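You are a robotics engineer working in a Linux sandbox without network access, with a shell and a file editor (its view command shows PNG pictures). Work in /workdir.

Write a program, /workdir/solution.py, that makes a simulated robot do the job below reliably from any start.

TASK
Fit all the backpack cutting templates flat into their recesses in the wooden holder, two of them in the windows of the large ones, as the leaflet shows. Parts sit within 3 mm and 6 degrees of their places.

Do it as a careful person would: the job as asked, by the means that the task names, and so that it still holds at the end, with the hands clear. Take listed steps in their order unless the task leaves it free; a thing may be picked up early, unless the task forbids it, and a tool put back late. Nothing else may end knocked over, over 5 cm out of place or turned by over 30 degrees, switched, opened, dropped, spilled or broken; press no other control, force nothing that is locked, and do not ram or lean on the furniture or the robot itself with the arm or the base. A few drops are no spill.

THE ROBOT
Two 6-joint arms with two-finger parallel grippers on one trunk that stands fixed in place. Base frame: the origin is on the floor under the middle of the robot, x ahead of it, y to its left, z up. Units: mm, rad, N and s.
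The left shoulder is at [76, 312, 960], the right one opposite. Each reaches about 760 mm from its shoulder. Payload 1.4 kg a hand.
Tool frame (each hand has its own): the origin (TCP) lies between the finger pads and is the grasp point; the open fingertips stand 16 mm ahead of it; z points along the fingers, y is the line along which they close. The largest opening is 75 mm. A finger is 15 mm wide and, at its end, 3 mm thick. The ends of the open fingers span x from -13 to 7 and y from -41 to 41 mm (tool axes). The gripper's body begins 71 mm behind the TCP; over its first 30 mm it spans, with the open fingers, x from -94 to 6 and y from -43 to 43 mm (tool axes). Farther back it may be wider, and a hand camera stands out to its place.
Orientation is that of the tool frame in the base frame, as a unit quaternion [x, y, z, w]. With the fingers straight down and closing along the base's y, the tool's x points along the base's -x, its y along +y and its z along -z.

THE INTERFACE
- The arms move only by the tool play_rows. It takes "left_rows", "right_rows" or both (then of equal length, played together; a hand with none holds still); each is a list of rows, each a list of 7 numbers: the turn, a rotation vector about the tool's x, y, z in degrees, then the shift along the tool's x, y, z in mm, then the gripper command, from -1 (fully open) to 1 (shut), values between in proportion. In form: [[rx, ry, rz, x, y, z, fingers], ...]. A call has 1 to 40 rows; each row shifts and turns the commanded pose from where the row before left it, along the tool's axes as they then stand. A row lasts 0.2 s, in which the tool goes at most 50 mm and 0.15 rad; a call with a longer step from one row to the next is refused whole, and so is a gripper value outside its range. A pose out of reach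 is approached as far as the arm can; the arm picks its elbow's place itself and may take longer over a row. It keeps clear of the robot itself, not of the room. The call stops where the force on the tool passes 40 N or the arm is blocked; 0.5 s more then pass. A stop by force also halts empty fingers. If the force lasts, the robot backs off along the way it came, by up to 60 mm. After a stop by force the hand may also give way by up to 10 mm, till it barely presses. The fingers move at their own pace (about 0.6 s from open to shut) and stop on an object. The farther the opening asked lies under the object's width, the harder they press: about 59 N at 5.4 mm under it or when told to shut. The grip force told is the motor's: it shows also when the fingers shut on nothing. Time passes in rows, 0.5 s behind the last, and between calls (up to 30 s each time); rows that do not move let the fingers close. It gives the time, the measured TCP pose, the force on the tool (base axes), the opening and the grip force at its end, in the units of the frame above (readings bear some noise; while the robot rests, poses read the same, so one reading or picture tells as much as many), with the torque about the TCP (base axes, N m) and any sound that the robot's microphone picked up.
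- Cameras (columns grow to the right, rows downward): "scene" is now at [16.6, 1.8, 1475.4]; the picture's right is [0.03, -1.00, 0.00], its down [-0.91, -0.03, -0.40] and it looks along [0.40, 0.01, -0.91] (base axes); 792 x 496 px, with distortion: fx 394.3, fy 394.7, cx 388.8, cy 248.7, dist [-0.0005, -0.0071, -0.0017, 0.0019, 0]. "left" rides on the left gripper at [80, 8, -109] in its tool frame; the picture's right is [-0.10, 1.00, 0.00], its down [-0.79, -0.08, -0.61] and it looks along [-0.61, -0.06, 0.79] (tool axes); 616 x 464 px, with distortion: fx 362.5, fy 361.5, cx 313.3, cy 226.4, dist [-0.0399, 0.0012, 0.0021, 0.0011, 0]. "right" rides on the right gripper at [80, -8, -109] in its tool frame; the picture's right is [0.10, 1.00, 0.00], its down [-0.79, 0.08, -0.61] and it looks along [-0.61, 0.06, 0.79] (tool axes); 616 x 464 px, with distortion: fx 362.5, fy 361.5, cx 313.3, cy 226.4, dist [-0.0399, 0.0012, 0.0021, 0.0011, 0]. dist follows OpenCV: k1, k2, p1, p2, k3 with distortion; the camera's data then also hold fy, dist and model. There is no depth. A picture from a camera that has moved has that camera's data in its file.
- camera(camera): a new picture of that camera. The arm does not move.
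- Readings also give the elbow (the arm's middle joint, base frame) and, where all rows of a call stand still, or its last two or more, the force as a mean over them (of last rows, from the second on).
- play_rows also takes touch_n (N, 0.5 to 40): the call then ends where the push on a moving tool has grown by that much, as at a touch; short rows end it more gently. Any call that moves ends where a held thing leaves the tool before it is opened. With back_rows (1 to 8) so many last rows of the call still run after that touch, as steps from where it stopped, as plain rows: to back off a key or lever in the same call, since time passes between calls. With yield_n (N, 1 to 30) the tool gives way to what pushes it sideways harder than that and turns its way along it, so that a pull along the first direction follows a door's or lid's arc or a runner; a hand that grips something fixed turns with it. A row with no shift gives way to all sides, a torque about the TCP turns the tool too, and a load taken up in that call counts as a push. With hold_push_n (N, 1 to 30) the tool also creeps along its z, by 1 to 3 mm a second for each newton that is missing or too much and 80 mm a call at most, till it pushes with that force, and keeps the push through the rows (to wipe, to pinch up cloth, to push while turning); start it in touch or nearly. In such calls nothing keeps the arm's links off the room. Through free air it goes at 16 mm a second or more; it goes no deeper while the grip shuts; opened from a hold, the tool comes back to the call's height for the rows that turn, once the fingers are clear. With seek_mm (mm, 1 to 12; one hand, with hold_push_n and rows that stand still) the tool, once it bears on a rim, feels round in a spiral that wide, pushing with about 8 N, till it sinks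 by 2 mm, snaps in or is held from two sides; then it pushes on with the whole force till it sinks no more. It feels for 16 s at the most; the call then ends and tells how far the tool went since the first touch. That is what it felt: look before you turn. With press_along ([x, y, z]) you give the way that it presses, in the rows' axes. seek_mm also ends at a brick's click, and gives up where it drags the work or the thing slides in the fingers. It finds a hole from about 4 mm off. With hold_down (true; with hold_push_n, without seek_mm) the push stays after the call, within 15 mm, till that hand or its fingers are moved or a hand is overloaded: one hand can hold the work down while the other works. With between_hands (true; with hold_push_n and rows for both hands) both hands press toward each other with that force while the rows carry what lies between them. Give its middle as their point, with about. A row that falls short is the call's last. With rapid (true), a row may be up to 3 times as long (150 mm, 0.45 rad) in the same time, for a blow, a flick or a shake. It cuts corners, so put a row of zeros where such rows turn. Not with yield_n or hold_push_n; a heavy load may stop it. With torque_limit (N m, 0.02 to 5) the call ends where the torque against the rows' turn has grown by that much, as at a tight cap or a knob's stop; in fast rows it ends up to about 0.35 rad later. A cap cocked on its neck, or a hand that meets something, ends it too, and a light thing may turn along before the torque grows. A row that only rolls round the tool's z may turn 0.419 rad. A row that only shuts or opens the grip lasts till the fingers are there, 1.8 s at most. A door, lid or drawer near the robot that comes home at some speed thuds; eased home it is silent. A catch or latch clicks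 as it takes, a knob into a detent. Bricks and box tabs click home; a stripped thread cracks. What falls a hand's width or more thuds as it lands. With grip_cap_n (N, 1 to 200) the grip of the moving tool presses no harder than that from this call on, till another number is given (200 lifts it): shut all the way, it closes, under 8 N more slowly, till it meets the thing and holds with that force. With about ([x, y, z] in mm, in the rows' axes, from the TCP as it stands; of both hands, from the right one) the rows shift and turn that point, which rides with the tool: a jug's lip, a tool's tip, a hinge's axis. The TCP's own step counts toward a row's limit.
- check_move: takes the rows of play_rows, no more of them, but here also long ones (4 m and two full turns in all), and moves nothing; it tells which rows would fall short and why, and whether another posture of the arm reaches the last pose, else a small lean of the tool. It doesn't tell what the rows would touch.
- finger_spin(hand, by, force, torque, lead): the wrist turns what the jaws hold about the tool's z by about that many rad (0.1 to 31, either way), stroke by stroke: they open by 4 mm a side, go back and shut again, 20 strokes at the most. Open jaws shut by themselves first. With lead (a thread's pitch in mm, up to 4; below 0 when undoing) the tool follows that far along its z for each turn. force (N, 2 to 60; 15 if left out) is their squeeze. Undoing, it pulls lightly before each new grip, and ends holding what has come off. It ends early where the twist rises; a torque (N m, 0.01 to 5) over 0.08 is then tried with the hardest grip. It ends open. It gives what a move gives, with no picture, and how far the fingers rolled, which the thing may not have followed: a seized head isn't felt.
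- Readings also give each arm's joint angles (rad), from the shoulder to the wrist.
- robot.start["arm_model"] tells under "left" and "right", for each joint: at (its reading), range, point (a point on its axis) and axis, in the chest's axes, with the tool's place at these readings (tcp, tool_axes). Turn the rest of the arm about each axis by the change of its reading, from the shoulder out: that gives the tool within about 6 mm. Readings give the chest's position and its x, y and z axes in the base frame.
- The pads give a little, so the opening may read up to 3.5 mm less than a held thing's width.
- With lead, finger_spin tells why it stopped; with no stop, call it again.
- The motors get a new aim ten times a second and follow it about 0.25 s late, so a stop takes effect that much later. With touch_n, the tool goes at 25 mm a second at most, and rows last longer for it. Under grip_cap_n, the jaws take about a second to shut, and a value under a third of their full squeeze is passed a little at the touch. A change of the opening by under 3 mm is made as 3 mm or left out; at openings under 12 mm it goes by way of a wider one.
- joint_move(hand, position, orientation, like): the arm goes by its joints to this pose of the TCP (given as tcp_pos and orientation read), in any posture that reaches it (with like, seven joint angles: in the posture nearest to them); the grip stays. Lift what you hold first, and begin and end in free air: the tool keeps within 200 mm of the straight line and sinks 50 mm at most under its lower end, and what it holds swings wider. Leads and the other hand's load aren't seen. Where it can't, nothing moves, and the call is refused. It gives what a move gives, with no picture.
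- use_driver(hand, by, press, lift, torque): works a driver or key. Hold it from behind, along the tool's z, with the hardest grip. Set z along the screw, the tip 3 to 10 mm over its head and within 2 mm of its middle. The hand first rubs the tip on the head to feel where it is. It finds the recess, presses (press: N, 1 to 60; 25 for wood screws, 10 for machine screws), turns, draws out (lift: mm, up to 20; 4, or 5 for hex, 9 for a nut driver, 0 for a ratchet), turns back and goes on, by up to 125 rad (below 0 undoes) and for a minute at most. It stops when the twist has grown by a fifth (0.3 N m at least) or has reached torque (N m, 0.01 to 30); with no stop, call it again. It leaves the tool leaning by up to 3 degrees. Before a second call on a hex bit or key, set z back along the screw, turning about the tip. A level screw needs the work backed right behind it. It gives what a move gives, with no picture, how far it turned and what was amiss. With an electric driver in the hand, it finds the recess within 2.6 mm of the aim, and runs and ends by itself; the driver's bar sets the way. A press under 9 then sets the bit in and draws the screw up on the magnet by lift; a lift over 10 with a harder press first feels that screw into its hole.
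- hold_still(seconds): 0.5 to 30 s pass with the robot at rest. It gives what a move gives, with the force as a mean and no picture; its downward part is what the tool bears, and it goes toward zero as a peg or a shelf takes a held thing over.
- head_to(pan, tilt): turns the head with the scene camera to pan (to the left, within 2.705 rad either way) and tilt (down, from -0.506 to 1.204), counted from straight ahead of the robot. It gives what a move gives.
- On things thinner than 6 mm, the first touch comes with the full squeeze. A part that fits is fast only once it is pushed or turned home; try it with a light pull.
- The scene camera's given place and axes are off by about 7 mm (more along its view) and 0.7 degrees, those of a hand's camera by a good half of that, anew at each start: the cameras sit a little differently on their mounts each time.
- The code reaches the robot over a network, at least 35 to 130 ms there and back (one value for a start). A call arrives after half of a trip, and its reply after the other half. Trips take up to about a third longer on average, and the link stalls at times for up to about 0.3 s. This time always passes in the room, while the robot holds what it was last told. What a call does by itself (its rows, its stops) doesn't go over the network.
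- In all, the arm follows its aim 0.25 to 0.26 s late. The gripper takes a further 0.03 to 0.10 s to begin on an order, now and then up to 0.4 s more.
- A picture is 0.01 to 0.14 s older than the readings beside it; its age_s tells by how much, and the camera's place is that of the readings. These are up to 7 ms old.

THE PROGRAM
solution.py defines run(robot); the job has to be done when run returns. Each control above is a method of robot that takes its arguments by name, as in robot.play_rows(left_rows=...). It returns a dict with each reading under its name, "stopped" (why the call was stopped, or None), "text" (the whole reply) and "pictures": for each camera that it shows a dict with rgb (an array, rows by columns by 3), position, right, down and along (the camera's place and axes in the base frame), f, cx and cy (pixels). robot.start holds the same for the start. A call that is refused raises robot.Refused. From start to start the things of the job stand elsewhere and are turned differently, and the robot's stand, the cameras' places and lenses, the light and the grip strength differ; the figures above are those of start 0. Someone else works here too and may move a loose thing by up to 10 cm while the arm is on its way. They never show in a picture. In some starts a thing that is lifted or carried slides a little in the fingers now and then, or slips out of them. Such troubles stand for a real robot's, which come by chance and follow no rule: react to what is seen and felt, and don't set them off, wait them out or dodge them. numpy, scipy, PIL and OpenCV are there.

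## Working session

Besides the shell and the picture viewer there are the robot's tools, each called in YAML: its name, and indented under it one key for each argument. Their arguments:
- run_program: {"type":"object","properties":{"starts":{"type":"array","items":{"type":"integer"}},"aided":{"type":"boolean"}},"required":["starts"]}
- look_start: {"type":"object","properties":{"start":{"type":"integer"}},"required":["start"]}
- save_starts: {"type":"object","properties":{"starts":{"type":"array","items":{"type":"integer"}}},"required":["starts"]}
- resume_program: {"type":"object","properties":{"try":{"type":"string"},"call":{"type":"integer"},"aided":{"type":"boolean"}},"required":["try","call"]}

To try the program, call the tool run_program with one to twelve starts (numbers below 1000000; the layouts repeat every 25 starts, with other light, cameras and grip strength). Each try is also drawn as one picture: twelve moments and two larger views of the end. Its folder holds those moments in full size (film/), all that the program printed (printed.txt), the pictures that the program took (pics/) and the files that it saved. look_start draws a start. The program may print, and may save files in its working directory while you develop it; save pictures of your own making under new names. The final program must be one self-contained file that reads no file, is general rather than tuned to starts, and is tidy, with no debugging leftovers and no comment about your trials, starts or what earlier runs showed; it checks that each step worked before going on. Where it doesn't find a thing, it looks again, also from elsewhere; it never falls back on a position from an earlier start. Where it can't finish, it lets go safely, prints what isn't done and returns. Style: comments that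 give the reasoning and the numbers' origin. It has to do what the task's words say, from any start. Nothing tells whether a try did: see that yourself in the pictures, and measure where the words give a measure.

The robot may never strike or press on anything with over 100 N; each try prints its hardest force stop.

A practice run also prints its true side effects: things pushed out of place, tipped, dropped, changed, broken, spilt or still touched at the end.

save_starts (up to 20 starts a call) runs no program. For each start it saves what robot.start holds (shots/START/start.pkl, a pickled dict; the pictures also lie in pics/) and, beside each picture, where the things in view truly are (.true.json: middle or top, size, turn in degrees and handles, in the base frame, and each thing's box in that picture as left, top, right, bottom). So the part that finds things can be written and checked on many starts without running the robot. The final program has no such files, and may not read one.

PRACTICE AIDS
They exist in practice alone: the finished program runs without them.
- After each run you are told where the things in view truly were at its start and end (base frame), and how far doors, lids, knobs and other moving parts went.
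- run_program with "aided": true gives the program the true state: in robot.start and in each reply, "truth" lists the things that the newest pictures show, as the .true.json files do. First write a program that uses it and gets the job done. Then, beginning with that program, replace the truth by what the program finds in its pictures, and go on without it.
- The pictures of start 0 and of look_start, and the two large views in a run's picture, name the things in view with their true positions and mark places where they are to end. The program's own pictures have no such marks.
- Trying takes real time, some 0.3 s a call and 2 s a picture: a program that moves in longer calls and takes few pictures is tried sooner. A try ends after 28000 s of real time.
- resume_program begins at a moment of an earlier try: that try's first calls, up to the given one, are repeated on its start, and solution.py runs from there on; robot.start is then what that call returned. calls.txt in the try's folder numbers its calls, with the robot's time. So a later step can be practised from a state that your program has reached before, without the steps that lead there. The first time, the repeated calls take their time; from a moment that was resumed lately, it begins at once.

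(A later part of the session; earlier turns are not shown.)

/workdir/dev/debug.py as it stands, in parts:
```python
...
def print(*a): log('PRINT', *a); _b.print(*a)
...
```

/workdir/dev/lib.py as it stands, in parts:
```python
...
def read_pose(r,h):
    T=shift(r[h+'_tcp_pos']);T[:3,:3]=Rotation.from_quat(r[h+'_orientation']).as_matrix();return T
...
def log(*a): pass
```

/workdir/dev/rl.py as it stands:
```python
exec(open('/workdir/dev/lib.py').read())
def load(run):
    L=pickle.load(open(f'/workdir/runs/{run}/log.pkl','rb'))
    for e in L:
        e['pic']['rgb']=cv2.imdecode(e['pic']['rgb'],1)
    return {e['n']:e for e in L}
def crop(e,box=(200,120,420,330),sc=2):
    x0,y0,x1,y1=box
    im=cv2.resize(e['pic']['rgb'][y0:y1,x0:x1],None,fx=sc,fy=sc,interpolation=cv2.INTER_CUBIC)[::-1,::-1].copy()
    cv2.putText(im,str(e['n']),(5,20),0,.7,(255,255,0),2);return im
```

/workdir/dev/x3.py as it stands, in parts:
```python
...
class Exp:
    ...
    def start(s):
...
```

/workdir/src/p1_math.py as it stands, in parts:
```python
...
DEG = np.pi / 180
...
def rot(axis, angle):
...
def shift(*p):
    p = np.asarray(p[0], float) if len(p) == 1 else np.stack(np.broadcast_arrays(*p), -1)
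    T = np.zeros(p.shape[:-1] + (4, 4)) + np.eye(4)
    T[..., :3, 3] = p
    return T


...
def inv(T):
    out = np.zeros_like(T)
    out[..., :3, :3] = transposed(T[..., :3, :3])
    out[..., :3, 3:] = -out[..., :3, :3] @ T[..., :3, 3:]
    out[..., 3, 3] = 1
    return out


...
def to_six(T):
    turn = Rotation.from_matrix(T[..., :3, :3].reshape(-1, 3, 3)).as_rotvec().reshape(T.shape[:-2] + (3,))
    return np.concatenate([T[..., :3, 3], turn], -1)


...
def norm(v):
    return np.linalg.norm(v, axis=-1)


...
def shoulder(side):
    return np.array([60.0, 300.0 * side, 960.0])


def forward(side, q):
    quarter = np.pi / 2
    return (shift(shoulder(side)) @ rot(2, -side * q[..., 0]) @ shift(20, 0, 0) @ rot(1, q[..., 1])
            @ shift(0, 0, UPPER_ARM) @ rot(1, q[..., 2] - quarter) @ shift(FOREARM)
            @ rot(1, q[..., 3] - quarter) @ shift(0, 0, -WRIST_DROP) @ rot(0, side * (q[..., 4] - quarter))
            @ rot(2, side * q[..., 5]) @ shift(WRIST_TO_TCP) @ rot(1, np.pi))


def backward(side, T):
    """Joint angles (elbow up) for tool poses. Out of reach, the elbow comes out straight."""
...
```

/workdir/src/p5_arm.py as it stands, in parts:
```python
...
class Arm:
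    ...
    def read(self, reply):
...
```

```bash
cd /workdir; export OMP_NUM_THREADS=1 OPENBLAS_NUM_THREADS=1; cat > dev/j1.py <<'E'
exec(open('/workdir/dev/lib.py').read())
for run in ('009_start4',):
  q0,L=pickle.load(open(f'/workdir/runs/{run}/log.pkl','rb'))
  print(L[0][2]['text']);print(L[1][2]['text'])
  for h,s in (('left',1),('right',-1)):
    print(run,h,q0[h]/DEG)
    T0=forward(s,q0[h]);R=rot(2,-s*q0[h][0])[:3,:3]
    for tag,dq,r in L[:60]:
        T=read_pose(r,h);C=forward(s,q0[h]+dq)
        q=backward(s,T); j=np.delete(r[h+'_joint angles'],2)
        print('%5.2f'%(dq[0]/DEG),'cmd',np.round((C-T0)[:3,3]@R,1),'meas',np.round((T-T0)[:3,3]@R,1),'ik',np.round((q-q0[h])/DEG,2),'j',np.round((j-q0[h])/DEG,2),r[h+'_elbow'])
E
python dev/j1.py
```

```text
time_s: 3.3
left_tcp_pos: [470.4, 147.1, 903.2]
left_orientation: [0.152, 0.988, -0.003, 0.006]
left_ft_force: [-0.9, 0.5, -0.4]
left_torque: [-0.03, -0.02, -0.02]
left_width: 75.0
left_gripper_force: 0.0
left_joint angles: [0.351, 0.904, 0.0, 0.826, 1.4, 1.567, 0.045]
left_elbow: [272.8, 222.1, 1123.1]
right_tcp_pos: [378.2, -330.7, 900.7]
right_orientation: [-0.15, 0.989, -0.002, -0.001]
right_ft_force: [-1.2, 0.2, -0.2]
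right_torque: [-0.02, 0.02, 0.02]
right_width: 75.0
right_gripper_force: 0.2
right_joint angles: [-0.047, 0.377, 0.0, 1.693, 1.073, 1.576, -0.349]
right_elbow: [176.9, -305.1, 1205.1]
left joints allow a turn about the tool's z of: [2.094, -2.094]
right joints allow a turn about the tool's z of: [2.443, -1.745]
chest position: [-0.1, -0.0, 960.0]
chest axes: [[1.0, 0.0, 0.0], [0.0, 1.0, 0.0], [0.0, 0.0, 1.0]]
head pan, tilt: [-0.058, 1.016]
time_s: 4.1
left_tcp_pos: [470.4, 146.8, 903.1]
left_orientation: [0.152, 0.988, -0.003, 0.006]
left_ft_force: [-1.1, 0.9, 0.2]
left_torque: [0.0, 0.02, -0.01]
left_width: 75.0
left_gripper_force: 0.0
left_joint angles: [0.353, 0.904, 0.0, 0.826, 1.4, 1.567, 0.045]
left_elbow: [272.8, 222.1, 1123.1]
right_tcp_pos: [378.2, -330.4, 900.7]
right_orientation: [-0.15, 0.989, -0.002, -0.001]
right_ft_force: [-0.9, 0.0, 0.2]
right_torque: [0.03, 0.0, 0.0]
right_width: 75.0
right_gripper_force: 0.0
right_joint angles: [-0.047, 0.377, 0.0, 1.693, 1.073, 1.576, -0.347]
right_elbow: [176.9, -305.1, 1205.1]
left joints allow a turn about the tool's z of: [2.094, -2.094]
right joints allow a turn about the tool's z of: [2.443, -1.745]
chest position: [-0.1, -0.0, 960.0]
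chest axes: [[1.0, 0.0, 0.0], [0.0, 1.0, 0.0], [0.0, 0.0, 1.0]]
head pan, tilt: [-0.058, 1.016]
009_start4 left [19.83 52.34 47.08 80.57 90.    2.64]
 0.15 cmd [-0.2 -0.8 -0.4] meas [ 1.4 -2.6  3.2] ik [ 0.27 -0.57  0.18 -0.36 -0.2  -0.04] j [ 0.28 -0.55  0.25 -0.36 -0.22 -0.06] [272.8, 222.1, 1123.1]
 0.30 cmd [-0.4 -1.6 -0.9] meas [ 1.5 -2.9  3.1] ik [ 0.3  -0.53  0.14 -0.35 -0.2  -0.  ] j [ 0.4  -0.55  0.25 -0.36 -0.22 -0.06] [272.8, 222.1, 1123.1]
 0.45 cmd [-0.6 -2.5 -1.3] meas [-0.2 -3.7  1.3] ik [ 0.49  0.02 -0.33  0.33  0.11  0.3 ] j [ 0.45 -0.03 -0.27  0.21  0.13  0.28] [275.0, 219.9, 1121.0]
 0.60 cmd [-0.8 -3.3 -1.7] meas [ 0.  -3.3  1.4] ik [ 0.46 -0.09 -0.17  0.17  0.14  0.27] j [ 0.45 -0.03 -0.27  0.21  0.13  0.28] [275.0, 221.1, 1121.1]
 0.75 cmd [-1.1 -4.1 -2.2] meas [-0.3 -3.6  1.1] ik [ 0.61 -0.1  -0.07  0.15  0.47  0.42] j [ 0.57  0.08 -0.27  0.33  0.41  0.34] [275.1, 219.9, 1120.9]
 0.90 cmd [-1.3 -4.9 -2.6] meas [-0.1 -3.5  1.2] ik [ 0.61 -0.21  0.09 -0.01  0.5   0.42] j [ 0.57 -0.03 -0.27  0.21  0.53  0.34] [275.1, 219.9, 1120.9]
 1.05 cmd [-1.5 -5.7 -3. ] meas [-1.2 -4.8  0.1] ik [ 0.88  0.76 -1.29  1.28  0.78  0.47] j [ 0.85  0.88 -1.36  1.3   0.7   0.57] [275.9, 217.9, 1118.1]
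 1.20 cmd [-1.7 -6.5 -3.5] meas [-0.6 -5.   0.3] ik [ 0.91  0.83 -1.48  1.29  0.8   0.5 ] j [ 0.85  0.88 -1.47  1.24  0.7   0.57] [275.9, 217.9, 1118.1]
 1.35 cmd [-1.9 -7.4 -3.9] meas [-0.5 -5.7 -0.1] ik [ 1.05  0.96 -1.62  1.35  1.02  0.87] j [ 1.08  0.88 -1.47  1.24  0.99  0.85] [275.9, 217.9, 1118.1]
 1.50 cmd [-2.2 -8.2 -4.3] meas [-0.6 -6.7 -0.1] ik [ 1.16  0.94 -1.58  1.33  1.02  1.1 ] j [ 1.2   0.88 -1.47  1.24  1.1   1.14] [276.0, 217.0, 1118.0]
 1.65 cmd [-2.4 -9.  -4.7] meas [-1.9 -7.7 -1.4] ik [ 1.4   1.47 -2.14  2.02  1.34  1.23] j [ 1.37  1.46 -1.99  1.93  1.27  1.26] [276.9, 216.1, 1115.9]
 1.80 cmd [-2.6 -9.8 -5.2] meas [-1.6 -8.5 -1.5] ik [ 1.48  1.59 -2.33  2.1   1.34  1.44] j [ 1.48  1.34 -1.99  1.82  1.27  1.37] [277.0, 214.9, 1116.0]
 1.65 cmd [-2.4 -9.  -4.7] meas [-1.9 -8.3 -1.7] ik [ 1.48  1.47 -2.08  1.96  1.34  1.31] j [ 1.48  1.46 -1.99  1.93  1.27  1.37] [277.0, 214.9, 1116.0]
 1.50 cmd [-2.2 -8.2 -4.3] meas [-1.9 -8.3 -1.7] ik [ 1.48  1.28 -1.74  1.71  1.36  1.43] j [ 1.48  1.46 -1.99  1.93  1.27  1.37] [277.0, 214.9, 1116.0]
 1.35 cmd [-1.9 -7.4 -3.9] meas [-2.4 -8.  -4.6] ik [ 1.39  1.3  -1.07  1.22  1.21  1.22] j [ 1.37  1.34 -1.3   1.42  1.21  1.26] [277.0, 216.1, 1115.9]
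 1.20 cmd [-1.7 -6.5 -3.5] meas [-2.8 -6.2 -4.4] ik [ 1.15  1.34 -1.17  1.38  1.18  1.22] j [ 1.2   1.34 -1.3   1.42  1.21  1.26] [277.0, 216.1, 1115.9]
 1.05 cmd [-1.5 -5.7 -3. ] meas [-2.2 -6.5 -5.9] ik [ 1.15  1.48 -1.09  1.14  1.07  1.22] j [ 1.2   1.46 -0.96  1.13  1.1   1.26] [277.0, 216.1, 1115.9]
 0.90 cmd [-1.3 -4.9 -2.6] meas [-2.2 -6.1 -5.8] ik [ 1.1   1.5  -1.15  1.18  1.07  1.16] j [ 1.2   1.34 -0.96  1.13  1.1   1.26] [277.1, 217.0, 1115.9]
 0.75 cmd [-1.1 -4.1 -2.2] meas [-2.5 -5.6 -5.6] ik [ 1.03  1.38 -0.97  1.12  1.07  1.1 ] j [ 1.08  1.46 -0.96  1.13  1.1   1.14] [278.0, 216.9, 1116.0]
 0.60 cmd [-0.8 -3.3 -1.7] meas [-1.7 -4.  -5.4] ik [ 0.72  1.35 -1.01  1.    0.77  1.01] j [ 0.68  1.34 -0.96  1.01  0.7   0.97] [277.9, 218.0, 1116.0]
 0.45 cmd [-0.6 -2.5 -1.3] meas [-1.9 -3.9 -5.3] ik [ 0.7   1.48 -1.24  1.21  0.74  0.99] j [ 0.68  1.34 -0.96  1.01  0.7   0.97] [277.9, 218.0, 1116.0]
 0.30 cmd [-0.4 -1.6 -0.9] meas [-0.9 -2.8 -5.3] ik [ 0.43  0.96 -0.4   0.34  0.4   0.83] j [ 0.45  1.06 -0.5   0.44  0.53  0.85] [277.2, 219.9, 1117.9]
 0.15 cmd [-0.2 -0.8 -0.4] meas [-1.4 -2.6 -5.6] ik [ 0.45  0.99 -0.35  0.4   0.48  0.84] j [ 0.45  1.06 -0.38  0.44  0.53  0.85] [277.9, 219.9, 1117.2]
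-0.00 cmd [0. 0. 0.] meas [-1.4 -1.  -5.6] ik [ 0.25  1.15 -0.64  0.63  0.46  0.65] j [ 0.28  1.06 -0.5   0.5   0.53  0.68] [277.9, 219.9, 1117.2]
-0.15 cmd [0.2 0.8 0.4] meas [-0.6 -0.2 -5.2] ik [ 0.14  0.7   0.02 -0.07  0.34  0.19] j [ 0.05  0.77 -0.1   0.04  0.18  0.17] [277.0, 221.0, 1118.9]
-0.30 cmd [0.4 1.6 0.9] meas [-0.6  0.1 -5.2] ik [ 0.11  0.69  0.03 -0.07  0.34  0.05] j [ 0.05  0.77 -0.1   0.04  0.18  0.05] [277.0, 221.0, 1118.9]
-0.45 cmd [0.6 2.5 1.3] meas [-0.6  1.8 -3.5] ik [-0.22  0.27  0.37 -0.28  0.05 -0.05] j [-0.23  0.37  0.25 -0.3   0.01 -0.06] [277.0, 222.8, 1119.9]
-0.60 cmd [0.8 3.3 1.8] meas [-0.6  1.9 -3.6] ik [-0.23  0.25  0.42 -0.31  0.05 -0.06] j [-0.23  0.37  0.3  -0.3   0.01 -0.06] [277.0, 222.8, 1119.9]
-0.75 cmd [1.  4.1 2.2] meas [ 0.2  2.5 -3.4] ik [-0.42  0.08  0.64 -0.65 -0.25 -0.03] j [-0.41  0.08  0.65 -0.59 -0.27 -0.12] [276.0, 223.8, 1121.1]
-0.90 cmd [1.2 5.  2.6] meas [-0.1  2.6 -3.7] ik [-0.43  0.16  0.59 -0.57 -0.27 -0.15] j [-0.41  0.14  0.65 -0.59 -0.27 -0.12] [276.0, 223.8, 1121.1]
-1.05 cmd [1.4 5.8 3.1] meas [ 0.4  4.1 -2. ] ik [-0.72 -0.26  0.9  -0.88 -0.65 -0.66] j [-0.75 -0.26  0.82 -0.76 -0.62 -0.64] [276.1, 225.0, 1122.1]
-1.20 cmd [1.6 6.6 3.5] meas [ 0.2  5.2 -2. ] ik [-0.81 -0.15  0.72 -0.67 -0.56 -0.76] j [-0.81 -0.15  0.82 -0.76 -0.62 -0.86] [276.0, 226.2, 1121.9]
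-1.35 cmd [1.8 7.4 4. ] meas [ 0.9  5.5 -1.4] ik [-0.96 -0.32  0.84 -0.91 -0.86 -0.9 ] j [-1.04 -0.43  1.1  -1.05 -0.91 -0.92] [275.9, 227.2, 1122.9]
-1.50 cmd [2.  8.3 4.4] meas [ 0.8  5.8 -0.7] ik [-1.03 -0.55  1.08 -1.06 -0.95 -0.97] j [-1.04 -0.55  1.1  -1.05 -0.91 -0.92] [274.9, 227.0, 1122.8]
-1.65 cmd [2.1 9.1 4.9] meas [0.6 7.9 0.2] ik [-1.35 -1.01  1.68 -1.45 -1.14 -1.17] j [-1.44 -0.95  1.74 -1.45 -1.19 -1.15] [275.1, 227.8, 1124.9]
-1.80 cmd [2.3 9.9 5.3] meas [0.6 8.6 0. ] ik [-1.44 -0.99  1.69 -1.48 -1.14 -1.26] j [-1.44 -0.95  1.62 -1.39 -1.19 -1.27] [274.9, 229.0, 1124.9]
-1.65 cmd [2.1 9.1 4.9] meas [0.6 8.5 0. ] ik [-1.43 -0.98  1.67 -1.47 -1.14 -1.25] j [-1.44 -0.95  1.62 -1.39 -1.19 -1.27] [274.9, 229.0, 1124.9]
-1.50 cmd [2.  8.3 4.4] meas [ 0.2  8.5 -1.5] ik [-1.42 -1.17  2.35 -1.96 -1.14 -1.25] j [-1.44 -1.12  2.19 -1.85 -1.19 -1.27] [274.2, 229.1, 1125.0]
-1.35 cmd [1.8 7.4 4. ] meas [-0.1  7.9 -1.6] ik [-1.36 -1.12  2.31 -1.86 -1.16 -1.19] j [-1.32 -1.06  2.19 -1.79 -1.19 -1.15] [273.9, 228.1, 1125.0]
-1.20 cmd [1.6 6.6 3.5] meas [ 0.   7.  -0.3] ik [-1.21 -1.03  1.84 -1.47 -1.05 -1.15] j [-1.21 -1.06  1.91 -1.56 -1.08 -1.15] [273.9, 228.1, 1125.0]
-1.05 cmd [1.4 5.8 3.1] meas [ 0.2  6.9 -0.2] ik [-1.19 -0.96  1.71 -1.39 -1.05 -1.13] j [-1.21 -1.06  1.91 -1.56 -1.08 -1.15] [273.9, 228.1, 1125.0]
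-0.90 cmd [1.2 5.  2.6] meas [0.5 6.2 0.1] ik [-1.11 -0.84  1.41 -1.22 -1.05 -1.05] j [-1.15 -1.06  1.91 -1.56 -1.08 -1.15] [273.9, 228.1, 1125.0]
-0.75 cmd [1.  4.1 2.2] meas [0.1 6.  1.9] ik [-1.02 -1.1   1.46 -1.11 -0.91 -1.08] j [-1.04 -1.06  1.33 -1.05 -0.91 -1.15] [274.0, 227.0, 1125.0]
-0.60 cmd [0.8 3.3 1.8] meas [-0.   5.9  1.9] ik [-1.02 -1.14  1.53 -1.13 -0.91 -1.07] j [-1.04 -1.06  1.33 -0.99 -0.91 -1.15] [274.0, 227.0, 1125.0]
-0.45 cmd [0.6 2.5 1.3] meas [0.1 3.8 1.9] ik [-0.8  -1.13  1.51 -1.15 -1.02 -0.85] j [-0.75 -1.06  1.39 -1.05 -0.91 -0.92] [274.1, 226.0, 1125.0]
-0.30 cmd [0.4 1.6 0.9] meas [-0.6  3.3  2.3] ik [-0.67 -0.81  0.91 -0.48 -0.86 -0.86] j [-0.75 -1.06  1.22 -0.76 -0.91 -0.86] [274.1, 226.0, 1125.0]
-0.15 cmd [0.2 0.8 0.4] meas [-0.8  1.9  3.3] ik [-0.33 -1.07  1.12 -0.58 -0.36 -0.63] j [-0.35 -1.06  1.05 -0.59 -0.39 -0.64] [273.1, 224.1, 1125.0]
-0.00 cmd [0. 0. 0.] meas [-0.7  0.9  3.3] ik [-0.21 -1.02  1.02 -0.54 -0.36 -0.51] j [-0.23 -1.06  1.05 -0.59 -0.39 -0.52] [273.1, 224.1, 1125.0]
 0.15 cmd [-0.2 -0.8 -0.4] meas [-0.9 -0.   3.1] ik [-0.12 -0.96  0.98 -0.44 -0.38 -0.18] j [-0.12 -0.95  1.05 -0.48 -0.39 -0.12] [273.1, 224.1, 1125.0]
 0.30 cmd [-0.4 -1.6 -0.9] meas [-0.8 -1.3  2. ] ik [ 0.18 -0.61  0.62 -0.24  0.05  0.12] j [ 0.17 -0.66  0.7  -0.3   0.01  0.05] [273.1, 222.2, 1124.0]
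 0.45 cmd [-0.6 -2.5 -1.3] meas [-0.8 -1.4  2. ] ik [ 0.19 -0.6   0.6  -0.22  0.05  0.13] j [ 0.17 -0.66  0.7  -0.3   0.01  0.05] [273.1, 222.2, 1124.0]
 0.60 cmd [-0.8 -3.3 -1.7] meas [-1.4 -2.3  1.4] ik [ 0.38 -0.61  0.78 -0.24  0.25  0.19] j [ 0.4  -0.55  0.7  -0.19  0.3   0.17] [273.1, 221.1, 1123.0]
 0.75 cmd [-1.1 -4.1 -2.2] meas [-1.3 -2.4  1.3] ik [ 0.39 -0.56  0.72 -0.22  0.25  0.2 ] j [ 0.4  -0.55  0.7  -0.19  0.41  0.17] [273.1, 221.1, 1123.0]
 0.90 cmd [-1.3 -4.9 -2.6] meas [-0.7 -3.4  0.9] ik [ 0.62  0.33 -0.75  0.76  0.51  0.31] j [ 0.68  0.37 -0.79  0.73  0.58  0.28] [275.0, 220.0, 1120.1]
 1.05 cmd [-1.5 -5.7 -3. ] meas [-0.3 -4.5  0.9] ik [ 0.76  0.9  -1.76  1.45  0.58  0.46] j [ 0.8   0.77 -1.47  1.24  0.58  0.45] [276.1, 218.9, 1119.0]
 1.20 cmd [-1.7 -6.5 -3.5] meas [-0.3 -4.8  0.5] ik [ 0.81  0.7  -1.32  1.1   0.6   0.51] j [ 0.85  0.77 -1.3   1.01  0.58  0.45] [276.1, 218.9, 1119.0]
 1.35 cmd [-1.9 -7.4 -3.9] meas [-0.4 -6.5  0.1] ik [ 1.11  0.77 -1.35  1.13  0.93  1.05] j [ 1.08  0.77 -1.3   1.13  0.99  1.14] [275.9, 217.1, 1119.0]
 1.50 cmd [-2.2 -8.2 -4.3] meas [-0.3 -7.   0.3] ik [ 1.17  0.82 -1.48  1.21  0.93  1.11] j [ 1.2   0.77 -1.3   1.13  0.99  1.14] [275.9, 217.1, 1119.0]
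 1.65 cmd [-2.4 -9.  -4.7] meas [-1.4 -7.9 -0.7] ik [ 1.35  1.43 -2.26  2.02  1.14  1.3 ] j [ 1.37  1.34 -2.1   1.93  1.21  1.14] [277.0, 216.0, 1116.1]
 1.80 cmd [-2.6 -9.8 -5.2] meas [-1.8 -9.1 -0.8] ik [ 1.48  1.45 -2.24  2.1   1.11  1.43] j [ 1.48  1.34 -2.1   1.93  1.21  1.37] [276.9, 214.9, 1116.0]
009_start4 right [ -2.69  21.93  96.66  61.41  90.   -19.88]
 0.15 cmd [ 0.   0.5 -0.1] meas [-1.8 -0.8  0.7] ik [-0.   -0.35  0.35  0.06  0.25 -0.06] j [-0.   -0.33  0.34  0.07  0.3  -0.12] [176.9, -305.1, 1205.1]
 0.30 cmd [ 0.   1.  -0.2] meas [-1.8 -0.5  0.7] ik [ 0.04 -0.35  0.36  0.06  0.25 -0.02] j [-0.   -0.33  0.34  0.07  0.3  -0.  ] [176.9, -305.1, 1205.1]
 0.45 cmd [ 0.   1.5 -0.3] meas [-1.7 -0.5  0.7] ik [ 0.04 -0.33  0.33  0.07  0.25 -0.01] j [-0.   -0.33  0.34  0.07  0.3  -0.  ] [176.9, -305.1, 1205.1]
 0.60 cmd [ 0.   2.1 -0.4] meas [-1.6  0.4  0.4] ik [ 0.28  0.1  -0.12  0.52  0.45  0.22] j [ 0.28  0.07 -0.06  0.47  0.53  0.17] [179.0, -305.0, 1204.9]
 0.75 cmd [ 0.1  2.6 -0.5] meas [-1.2  1.4  0.4] ik [ 0.44  0.2  -0.25  0.56  0.45  0.38] j [ 0.51  0.07 -0.17  0.41  0.53  0.28] [179.0, -305.0, 1204.9]
 0.90 cmd [ 0.1  3.1 -0.7] meas [-1.4  1.7  0. ] ik [ 0.56  0.25 -0.22  0.55  0.58  0.38] j [ 0.57  0.36 -0.29  0.58  0.7   0.4 ] [180.0, -304.0, 1204.0]
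 1.05 cmd [ 0.1  3.6 -0.8] meas [-1.3  1.8  0. ] ik [ 0.58  0.27 -0.24  0.56  0.58  0.39] j [ 0.57  0.24 -0.29  0.58  0.58  0.4 ] [180.0, -304.0, 1204.0]
 1.20 cmd [ 0.1  4.1 -0.9] meas [-1.3  3.6 -0.5] ik [ 1.    0.48 -0.37  0.66  0.84  0.7 ] j [ 0.97  0.59 -0.46  0.7   0.81  0.68] [181.1, -304.0, 1203.9]
 1.35 cmd [ 0.1  4.6 -1. ] meas [-0.9  4.2 -0.7] ik [ 1.06  0.8  -0.73  0.94  0.88  1.12] j [ 1.08  0.76 -0.63  0.87  0.93  1.2 ] [182.0, -303.0, 1204.0]
 1.50 cmd [ 0.1  5.1 -1.1] meas [-0.9  4.2 -0.4] ik [ 1.12  0.87 -0.88  1.1   1.01  1.18] j [ 1.2   0.87 -0.86  1.1   0.99  1.2 ] [182.1, -303.1, 1202.9]
 1.65 cmd [ 0.1  5.7 -1.2] meas [-0.8  4.7 -0.8] ik [ 1.23  1.12 -1.09  1.29  1.05  1.18] j [ 1.31  1.05 -1.03  1.27  1.1   1.26] [182.9, -303.1, 1202.9]
 1.80 cmd [ 0.1  6.2 -1.3] meas [-1.   5.3 -0.4] ik [ 1.41  1.24 -1.3   1.6   1.2   1.23] j [ 1.37  1.28 -1.38  1.61  1.21  1.37] [184.0, -303.1, 1203.0]
 1.65 cmd [ 0.1  5.7 -1.2] meas [-0.9  5.2 -0.4] ik [ 1.39  1.26 -1.33  1.6   1.2   1.22] j [ 1.37  1.28 -1.38  1.61  1.21  1.26] [184.0, -303.1, 1203.0]
 1.50 cmd [ 0.1  5.1 -1.1] meas [-0.6  4.8 -0.2] ik [ 1.35  1.2  -1.31  1.51  1.29  1.31] j [ 1.37  1.16 -1.38  1.5   1.27  1.26] [184.0, -303.1, 1203.0]
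 1.35 cmd [ 0.1  4.6 -1. ] meas [-0.5  4.9 -0.1] ik [ 1.32  1.23 -1.38  1.57  1.18  1.27] j [ 1.31  1.28 -1.38  1.61  1.21  1.26] [184.0, -303.1, 1203.0]
 1.20 cmd [ 0.1  4.1 -0.9] meas [-0.5  4.4 -0.3] ik [ 1.23  1.25 -1.37  1.53  1.18  1.3 ] j [ 1.2   1.28 -1.38  1.5   1.21  1.26] [184.0, -303.1, 1203.0]
 1.05 cmd [ 0.1  3.6 -0.8] meas [ 1.2  4.4 -0.3] ik [ 1.25  1.17 -1.33  1.11  1.22  1.2 ] j [ 1.31  1.16 -1.38  1.1   1.21  1.26] [184.0, -303.1, 1203.0]
 0.90 cmd [ 0.1  3.1 -0.7] meas [ 1.3  3.6 -0.6] ik [ 1.01  1.25 -1.39  1.12  0.99  1.07] j [ 0.97  1.28 -1.38  1.1   0.99  1.08] [184.0, -304.1, 1203.0]
 0.75 cmd [ 0.1  2.6 -0.5] meas [ 1.3  3.5 -0.6] ik [ 0.99  1.25 -1.39  1.12  0.99  1.05] j [ 0.97  1.28 -1.38  1.1   0.99  1.08] [184.0, -304.1, 1203.0]
 0.60 cmd [ 0.   2.1 -0.4] meas [ 0.4  3.3 -1.5] ik [ 0.91  1.14 -1.02  0.89  0.88  1.08] j [ 0.91  1.16 -1.03  0.87  0.81  1.08] [183.1, -303.9, 1202.9]
 0.45 cmd [ 0.   1.5 -0.3] meas [ 0.4  3.1 -1.5] ik [ 0.89  1.22 -1.12  1.01  0.9   1.06] j [ 0.91  1.16 -1.03  0.87  0.81  0.97] [183.1, -303.9, 1202.9]
 0.30 cmd [ 0.   1.  -0.2] meas [ 0.5  2.9 -2. ] ik [ 0.85  1.17 -0.94  0.78  0.88  1.02] j [ 0.8   1.16 -0.97  0.81  0.81  0.97] [183.1, -303.9, 1202.9]
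 0.15 cmd [ 0.   0.5 -0.1] meas [ 0.6  1.4 -2.1] ik [ 0.51  0.81 -0.5   0.26  0.69  0.79] j [ 0.51  0.76 -0.46  0.3   0.7   0.8 ] [181.8, -305.0, 1202.8]
-0.00 cmd [0. 0. 0.] meas [ 0.5  1.4 -2.1] ik [ 0.51  0.79 -0.47  0.26  0.69  0.79] j [ 0.51  0.76 -0.46  0.3   0.7   0.8 ] [182.1, -304.9, 1203.9]
-0.15 cmd [-0.  -0.5  0.1] meas [ 0.5  0.8 -2.2] ik [ 0.13  0.77 -0.46  0.26  0.11  0.53] j [ 0.17  0.76 -0.46  0.3   0.13  0.45] [182.1, -304.9, 1203.0]
-0.30 cmd [-0.  -1.   0.2] meas [ 0.8  0.2 -2.1] ik [ 0.06  0.49 -0.16 -0.11  0.04  0.01] j [ 0.11  0.59 -0.17 -0.11  0.01 -0.  ] [181.2, -306.0, 1204.0]
-0.45 cmd [-0.  -1.5  0.3] meas [ 0.9 -0.7 -2.3] ik [-0.08  0.53 -0.17 -0.14  0.05 -0.14] j [-0.12  0.59 -0.17 -0.11  0.01 -0.12] [181.2, -306.0, 1204.0]
-0.60 cmd [-0.1 -2.1  0.4] meas [ 0.9 -1.2 -2.1] ik [-0.23  0.32  0.05 -0.34 -0.11 -0.29] j [-0.23  0.19  0.23 -0.51 -0.1  -0.35] [179.1, -305.9, 1205.0]
-0.75 cmd [-0.1 -2.6  0.6] meas [ 0.5 -1.9 -2.4] ik [-0.44  0.3   0.14 -0.36 -0.34 -0.5 ] j [-0.41  0.19  0.23 -0.51 -0.27 -0.41] [179.1, -305.9, 1205.0]
-0.90 cmd [-0.1 -3.1  0.7] meas [ 0.3 -2.2 -1.6] ik [-0.55 -0.2   0.57 -0.75 -0.43 -0.49] j [-0.64 -0.16  0.51 -0.74 -0.39 -0.52] [178.1, -307.0, 1205.0]
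-1.05 cmd [-0.1 -3.6  0.8] meas [ 0.4 -2.6 -1.7] ik [-0.61 -0.17  0.54 -0.76 -0.43 -0.56] j [-0.64 -0.16  0.51 -0.79 -0.39 -0.52] [178.1, -307.0, 1205.0]
-1.20 cmd [-0.1 -4.1  0.9] meas [ 0.3 -2.6 -1.7] ik [-0.61 -0.19  0.57 -0.76 -0.43 -0.56] j [-0.64 -0.16  0.51 -0.79 -0.39 -0.52] [178.1, -307.0, 1205.0]
-1.35 cmd [-0.1 -4.6  1. ] meas [ 0.1 -4.1 -1.9] ik [-1.12 -0.55  1.04 -1.21 -0.98 -0.94] j [-1.09 -0.5   0.92 -1.14 -1.08 -0.92] [175.9, -307.9, 1206.0]
-1.50 cmd [-0.1 -5.1  1.1] meas [ 0.1 -4.1 -1.9] ik [-1.12 -0.55  1.04 -1.21 -0.98 -0.94] j [-1.09 -0.5   0.92 -1.14 -1.08 -0.92] [175.9, -307.9, 1206.0]
-1.65 cmd [-0.2 -5.6  1.3] meas [ 0.4 -4.7 -0.7] ik [-1.31 -0.93  1.22 -1.43 -1.19 -1.13] j [-1.32 -0.9   1.14 -1.42 -1.19 -1.15] [174.2, -307.9, 1206.0]
-1.80 cmd [-0.2 -6.1  1.4] meas [ 0.3 -5.2 -0.7] ik [-1.39 -0.95  1.24 -1.43 -1.19 -1.21] j [-1.44 -0.9   1.26 -1.42 -1.19 -1.15] [174.2, -307.9, 1206.0]
-1.65 cmd [-0.2 -5.6  1.3] meas [ 0.3 -5.2 -0.7] ik [-1.39 -0.95  1.24 -1.43 -1.19 -1.21] j [-1.44 -0.9   1.26 -1.42 -1.19 -1.15] [174.2, -307.9, 1206.0]
-1.50 cmd [-0.1 -5.1  1.1] meas [ 0.2 -5.2 -0.7] ik [-1.39 -0.97  1.27 -1.44 -1.19 -1.21] j [-1.44 -0.9   1.26 -1.42 -1.19 -1.15] [174.2, -307.9, 1206.0]
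-1.35 cmd [-0.1 -4.6  1. ] meas [-0.5 -4.2 -1.1] ik [-1.2  -0.91  1.31 -1.33 -1.14 -1.14] j [-1.21 -0.9   1.32 -1.42 -1.08 -1.15] [175.0, -308.0, 1206.0]
-1.20 cmd [-0.1 -4.1  0.9] meas [-1.1 -4.7 -1.3] ik [-1.27 -0.91  1.38 -1.28 -1.12 -1.1 ] j [-1.32 -0.9   1.32 -1.19 -1.08 -1.15] [174.0, -308.0, 1205.9]
-1.05 cmd [-0.1 -3.6  0.8] meas [-0.7 -4.1 -1. ] ik [-1.18 -0.85  1.23 -1.19 -1.12 -1.11] j [-1.09 -0.9   1.32 -1.19 -1.08 -1.04] [174.0, -308.0, 1205.9]
-0.90 cmd [-0.1 -3.1  0.7] meas [-1.8 -3.6 -0.9] ik [-1.08 -0.99  1.42 -1.13 -1.09 -1.02] j [-1.09 -0.9   1.32 -1.02 -1.08 -1.04] [174.0, -308.0, 1205.9]
-0.75 cmd [-0.1 -2.6  0.6] meas [-1.  -3.1  0.4] ik [-0.89 -0.93  1.04 -0.85 -0.87 -0.95] j [-0.92 -0.9   1.03 -0.79 -0.91 -0.92] [174.9, -306.9, 1206.0]
-0.60 cmd [-0.1 -2.1  0.4] meas [-0.9 -3.1  0.4] ik [-0.89 -0.91  1.01 -0.85 -0.87 -0.94] j [-0.92 -0.9   1.03 -0.79 -0.91 -0.92] [174.9, -306.9, 1206.0]
-0.45 cmd [-0.  -1.5  0.3] meas [-1.  -2.9  0.5] ik [-0.86 -0.94  1.02 -0.83 -0.87 -0.91] j [-0.92 -0.9   0.92 -0.79 -0.91 -0.92] [174.9, -306.9, 1206.0]
-0.30 cmd [-0.  -1.   0.2] meas [-1.7 -1.4  0.4] ik [-0.51 -0.82  0.94 -0.56 -0.68 -0.68] j [-0.52 -0.9   1.03 -0.62 -0.68 -0.64] [174.9, -306.1, 1205.9]
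-0.15 cmd [-0.  -0.5  0.1] meas [-1.6 -1.4  0.5] ik [-0.51 -0.8   0.89 -0.53 -0.68 -0.68] j [-0.52 -0.9   0.92 -0.62 -0.68 -0.64] [174.9, -306.1, 1205.9]
-0.00 cmd [0. 0. 0.] meas [-0.9 -0.8  1.2] ik [-0.41 -0.58  0.43 -0.19 -0.65 -0.6 ] j [-0.41 -0.5   0.46 -0.22 -0.62 -0.64] [175.9, -306.0, 1206.0]
 0.15 cmd [ 0.   0.5 -0.1] meas [-0.8 -0.4  1.2] ik [-0.3  -0.58  0.44 -0.21 -0.54 -0.49] j [-0.29 -0.5   0.46 -0.22 -0.62 -0.52] [175.9, -306.0, 1206.0]
 0.30 cmd [ 0.   1.  -0.2] meas [-0.7  0.2  1. ] ik [ 0.05 -0.33  0.2   0.01 -0.02 -0.25] j [ 0.11 -0.33  0.34 -0.11  0.01 -0.23] [177.0, -305.0, 1205.0]
 0.45 cmd [ 0.   1.5 -0.3] meas [-0.7  0.3  1. ] ik [ 0.07 -0.33  0.2   0.01 -0.02 -0.24] j [ 0.11 -0.33  0.23 -0.11  0.01 -0.23] [177.0, -305.0, 1205.0]
 0.60 cmd [ 0.   2.1 -0.4] meas [-1.1  1.3  0.3] ik [ 0.23 -0.03  0.02  0.24  0.04  0.17] j [ 0.28 -0.04  0.11  0.18  0.13  0.17] [177.8, -304.9, 1204.9]
 0.75 cmd [ 0.1  2.6 -0.5] meas [-1.1  1.5  0.6] ik [ 0.31  0.04 -0.13  0.41  0.18  0.36] j [ 0.28  0.19 -0.17  0.47  0.18  0.28] [178.9, -304.9, 1205.1]
 0.90 cmd [ 0.1  3.1 -0.7] meas [-0.9  2.6 -0.1] ik [ 0.57  0.3  -0.28  0.51  0.33  0.51] j [ 0.57  0.36 -0.34  0.58  0.3   0.45] [179.9, -304.0, 1203.9]
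 1.05 cmd [ 0.1  3.6 -0.8] meas [-0.6  3.3 -0.2] ik [ 0.91  0.63 -0.64  0.8   0.84  0.86] j [ 0.97  0.59 -0.57  0.7   0.93  0.8 ] [180.9, -303.9, 1203.9]
 1.20 cmd [ 0.1  4.1 -0.9] meas [-0.5  3.3 -0.2] ik [ 0.93  0.64 -0.66  0.8   0.84  0.74] j [ 0.97  0.59 -0.57  0.7   0.93  0.8 ] [180.9, -303.9, 1203.9]
 1.35 cmd [ 0.1  4.6 -1. ] meas [-0.5  3.4 -0.2] ik [ 0.93  0.53 -0.54  0.67  0.82  0.75] j [ 0.97  0.59 -0.57  0.7   0.93  0.8 ] [180.9, -303.9, 1203.9]
 1.50 cmd [ 0.1  5.1 -1.1] meas [ 0.   4.  -0.6] ik [ 1.09  1.29 -1.38  1.43  0.94  0.91] j [ 1.08  1.28 -1.38  1.38  0.99  0.85] [183.9, -302.8, 1202.8]
 1.65 cmd [ 0.1  5.7 -1.2] meas [-0.1  4.4 -0.5] ik [ 1.15  1.26 -1.36  1.45  0.94  0.97] j [ 1.2   1.28 -1.38  1.38  0.93  0.97] [183.9, -302.8, 1202.8]
 1.80 cmd [ 0.1  6.2 -1.3] meas [-0.6  5.5 -0.5] ik [ 1.55  1.31 -1.37  1.56  1.42  1.27] j [ 1.6   1.28 -1.38  1.5   1.5   1.26] [184.2, -302.0, 1203.0]
```

```bash
cd /workdir; export OMP_NUM_THREADS=1 OPENBLAS_NUM_THREADS=1; cat > dev/j2.py <<'E'
exec(open('/workdir/dev/rl.py').read())
import re
for run in ('014_start4','014_start9','014_start15','014_start19'):
    L=load(run);last=None
    for l in open(f'/workdir/runs/{run}/out.txt'):
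        m=re.match(r'\[(\d+) (\d+)s p(\d+)\]\s+ready',l)
        if m:
            e=L[int(m[3])]
            if e['held']!=last:
                last=e['held'];s=1 if e['h']=='left' else -1
                print(run,m[3],e['held'],e['h'],np.round(e['joints']/DEG),np.round(forward(s,e['joints'])[:3,3]),np.round(e['errors'][:6]/DEG,1))
E
python dev/j2.py
```

```text
014_start4 34 front panel right [ 11.  66.  43.  66.  83. 108.] [ 589. -135.  819.] [-0.   0.3  0.7  3.5  0.5 -2.5]
014_start4 45 back panel right [ 41.  61.  53.  58. 112. -94.] [529. -27. 832.] [-0.   0.3  0.7  3.5  0.5 -2.5]
014_start4 57 lash patch right [27. 66. 40. 47. 89.  1.] [580. -32. 824.] [-0.   0.3  0.7  3.5  0.5 -2.5]
014_start4 138 front pocket right [  23.   56.   58.   62.   89. -103.] [ 549. -135.  821.] [-0.   0.3  0.7  3.5  0.5 -2.5]
014_start4 148 left gusset right [ 30.  66.  41.  43.  72. -30.] [558.  29. 823.] [-0.   0.3  0.7  3.5  0.5 -2.5]
014_start4 182 right gusset right [ 6. 57. 57. 61. 90. 99.] [ 567. -205.  817.] [-0.   0.3  0.7  3.5  0.5 -2.5]
014_start4 189 left strap left [ 22.  61.  53.  42.  77. -22.] [573.  72. 810.] [ 0.3  0.1  0.7 -0.6  1.9 -0.3]
014_start4 201 right strap right [ 11.  60.  54.  63.  91. -99.] [ 577. -243.  812.] [-0.   0.3  0.7  3.5  0.5 -2.5]
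014_start4 209 handle right [ 19.  29. 110.  15. 114.  47.] [ 483. -193.  820.] [-0.   0.3  0.7  3.5  0.5 -2.5]
014_start4 238 side pocket right [30. 54. 62. 59. 89. 99.] [472.  -5. 818.] [-0.   0.3  0.7  3.5  0.5 -2.5]
014_start4 247 bag floor left [45. 62. 51. 37. 89.  2.] [ 470. -116.  811.] [ 0.3  0.1  0.7 -0.6  1.9 -0.3]
014_start9 35 front panel right [16. 65. 45. 40. 91. -1.] [ 628. -138.  811.] [-0.1  0.2  0.5  0.1  0.6  1.6]
014_start9 46 back panel right [27. 64. 47. 40. 96.  9.] [587. -42. 816.] [-0.1  0.2  0.5  0.1  0.6  1.6]
014_start9 54 lash patch right [25. 63. 51. 27. 91.  1.] [622. -43. 813.] [-0.1  0.2  0.5  0.1  0.6  1.6]
014_start9 62 front pocket right [17. 59. 54. 44. 90.  0.] [ 584. -138.  815.] [-0.1  0.2  0.5  0.1  0.6  1.6]
014_start9 73 left gusset left [27. 67. 40. 40. 89. -2.] [599.  21. 819.] [-0.1 -0.2  1.   1.9 -0.9 -0.8]
014_start9 111 right gusset right [ 13.  55.  62.  37. 106.  30.] [ 602. -205.  815.] [-0.1  0.2  0.5  0.1  0.6  1.6]
014_start9 121 left strap left [24. 67. 41. 39. 92.  3.] [616.  57. 819.] [-0.1 -0.2  1.   1.9 -0.9 -0.8]
014_start9 130 right strap right [ -3.  70.  36.  69.  77. 109.] [ 617. -248.  813.] [-0.1  0.2  0.5  0.1  0.6  1.6]
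014_start9 174 side pocket right [ 23.  69.  42.  63.  66. 104.] [526.  15. 823.] [-0.1  0.2  0.5  0.1  0.6  1.6]
014_start9 186 bag floor right [  29.   61.   50.   68.   89. -100.] [526. -85. 813.] [-0.1  0.2  0.5  0.1  0.6  1.6]
014_start15 28 front panel right [14. 57. 58. 64. 89. 98.] [ 534. -137.  814.] [ 0.5  0.   1.2  0.8  1.7 -1. ]
014_start15 38 back panel right [ 36.  56.  59.  63.  87. -98.] [485. -38. 814.] [ 0.5  0.   1.2  0.8  1.7 -1. ]
014_start15 45 lash patch right [ 22.  64.  45.  68.  81. 105.] [530. -41. 818.] [ 0.5  0.   1.2  0.8  1.7 -1. ]
014_start15 51 front pocket right [ 26.  47.  78.  54.  88. -94.] [ 487. -136.  811.] [ 0.5  0.   1.2  0.8  1.7 -1. ]
014_start15 59 left gusset right [ 35.  60.  51.  49.  74. -37.] [498.  29. 818.] [ 0.5  0.   1.2  0.8  1.7 -1. ]
014_start15 66 right gusset right [ 17.  47.  76.  55.  87. -79.] [ 502. -205.  812.] [ 0.5  0.   1.2  0.8  1.7 -1. ]
014_start15 72 left strap left [ 30.  53.  66.  44. 105.  33.] [513.  64. 813.] [-0.4  0.5  1.  -1.5 -0.6  1.4]
014_start15 78 right strap right [ 11.  57.  58.  64.  90. -48.] [ 520. -243.  814.] [ 0.5  0.   1.2  0.8  1.7 -1. ]
014_start15 86 handle right [ 18.  30. 106.  39. 112.  80.] [ 427. -201.  810.] [ 0.5  0.   1.2  0.8  1.7 -1. ]
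014_start15 93 side pocket right [36. 52. 68. 59. 89. 97.] [423.  23. 816.] [ 0.5  0.   1.2  0.8  1.7 -1. ]
014_start15 102 bag floor left [ 38.  63.  50.  64.  76. 104.] [425. -88. 813.] [-0.4  0.5  1.  -1.5 -0.6  1.4]
014_start19 32 front panel right [33. 58. 59. 35. 92.  2.] [533.   9. 811.] [-0.2 -0.   0.9 -2.  -0.5  0.1]
014_start19 38 back panel left [19. 49. 74. 56. 89. 97.] [489. 106. 812.] [ 0.  -0.   1.4  0.5  2.  -3.5]
014_start19 48 lash patch left [ 17.  58.  56.  64.  89. 103.] [532. 108. 812.] [ 0.  -0.   1.4  0.5  2.  -3.5]
014_start19 99 front pocket right [  42.   65.   43.   72.   95. -110.] [491.  10. 817.] [-0.2 -0.   0.9 -2.  -0.5  0.1]
014_start19 109 left gusset left [12. 55. 63. 61. 90. 53.] [505. 172. 811.] [ 0.  -0.   1.4  0.5  2.  -3.5]
014_start19 122 right gusset left [39. 64. 45. 46. 89.  5.] [501. -60. 818.] [ 0.  -0.   1.4  0.5  2.  -3.5]
014_start19 145 left strap left [ 15.  49.  73.  57.  89. -93.] [521. 215. 813.] [ 0.  -0.   1.4  0.5  2.  -3.5]
014_start19 153 right strap right [ 19.  58.  55.  67.  90. 108.] [521. -97. 814.] [-0.2 -0.   0.9 -2.  -0.5  0.1]
014_start19 161 handle left [  49.   58.   56.   65.   88. -100.] [421. -55. 816.] [ 0.  -0.   1.4  0.5  2.  -3.5]
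014_start19 168 side pocket left [  4.  30. 114.  29.  67. 106.] [433. 170. 816.] [ 0.  -0.   1.4  0.5  2.  -3.5]
014_start19 176 bag floor left [28. 43. 83. 51. 89. 92.] [429.  51. 813.] [ 0.  -0.   1.4  0.5  2.  -3.5]
```

```bash
cd /workdir; cp solution.py keep_014.py; cat > dev/x4.py <<'E'

import pickle,time
def run(robot):
    log=[];t0=time.time()
    rng=np.random.default_rng(int(abs(robot.start['left_tcp_pos'][0])*10))
    S={'left':1,'right':-1};cmd={}
    DB=np.array([0.2,0.75,0.55,0.3,0.4,0.35])*DEG
    def play(paths,tag,goals):
        rows={}
        for h,s in S.items():
            rows[h+'_rows']=[]
            for q in paths[h]:
                T=forward(s,q);e=to_six(inv(cmd[h])@T);cmd[h]=T;rows[h+'_rows'].append([*(e[3:]/DEG).tolist(),*e[:3].tolist(),-1])
        r=robot.play_rows(**rows);log.append((tag,paths,goals,{k:v for k,v in r.items() if k!='pictures'}));return r
    def meas(r,h):
        T=forward(S[h],np.delete(r[h+'_joint angles'],2));T[:3,3]=r[h+'_tcp_pos'];return backward(S[h],T)
    for block in range(2):
        T0={}
        for h,s in S.items():
            elbow,pitch=((rng.uniform(36,46),rng.uniform(15,32)) if (s>0)==(block==0) else (rng.uniform(50,105),rng.uniform(-8,25)))
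            q=np.array([-20,0,elbow,0,90+rng.uniform(-15,15),rng.uniform(-100,100)])*DEG
            qs=np.tile(q,(400,1));qs[:,1]=np.linspace(10,80,400)*DEG;qs[:,3]=np.pi-pitch*DEG-qs[:,1]-qs[:,2]
            T=forward(s,qs);T=T[np.abs(T[:,2,3]-850).argmin()];T0[h]=T
            robot.joint_move(hand=h,position=T[:3,3].tolist(),orientation=Rotation.from_matrix(T[:3,:3]).as_quat().tolist());cmd[h]=T
        for trial in range(18):
            kind=('fast','slow','brisk')[trial%3]
            paths={};goals={};sg={}
            for h,s in S.items():
                G=shift(rng.uniform(-2,2,3))@T0[h];goals[h]=G
                hs={'fast':[14,14,11,8,5,2.5,0],'slow':[14,14,11,8,6,4.5,3,2,1,0],'brisk':[14,14,7,0]}[kind]
                ws={'fast':[1,1,.5,.2,0,0,0],'slow':[1,1,.7,.5,.35,.2,.1,.05,0,0],'brisk':[1,1,.5,0]}[kind]
                line=backward(s,shift(0,0,np.array(hs,float))@G);d=line[-1]-line[0]
                sg[h]=np.where(np.abs(d)>.1*DEG,np.sign(d),1)
                extra=2*DB+np.maximum(1*DEG-np.abs(d),0)
                paths[h]=line+sg[h]*(DB-extra*np.array(ws)[:,None])
            r=play(paths,kind,goals)
            mode=(trial//3)%3
            nxt={};g2={}
            for h,s in S.items():
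                now=meas(r,h);Tn=forward(s,now);last=paths[h][-1]
                if mode==0:   # straight on
                    g2[h]=shift(0,0,-4)@Tn;nxt[h]=np.array([last+backward(s,shift(0,0,-z)@goals[h])-backward(s,goals[h]) for z in (1.3,2.7,4)])
                elif mode==1: # shoulder only
                    dq=np.zeros(6);dq[1]=4/norm((Tn[:3,3]-shoulder(s))[:2]);g2[h]=forward(s,now+dq);lead=np.zeros(6);lead[1]=DB[1]
                    nxt[h]=np.array([now+lead+dq*k for k in (.3,.7,1)])
                else:         # wrist only
                    dq=np.zeros(6);dq[3:]=rng.uniform(.15,.6,3)*rng.choice([-1,1],3)*DEG;g2[h]=forward(s,now+dq)
                    nxt[h]=np.array([now+np.sign(dq)*DB+dq]*2+[now+dq])
            play(nxt,('straight','shoulder','wrist')[mode],g2)
    pickle.dump(log,open('log.pkl','wb'));print('real',time.time()-t0)
E
cat src/p1_math.py dev/x4.py > solution.py
```

```text
(no output)
```

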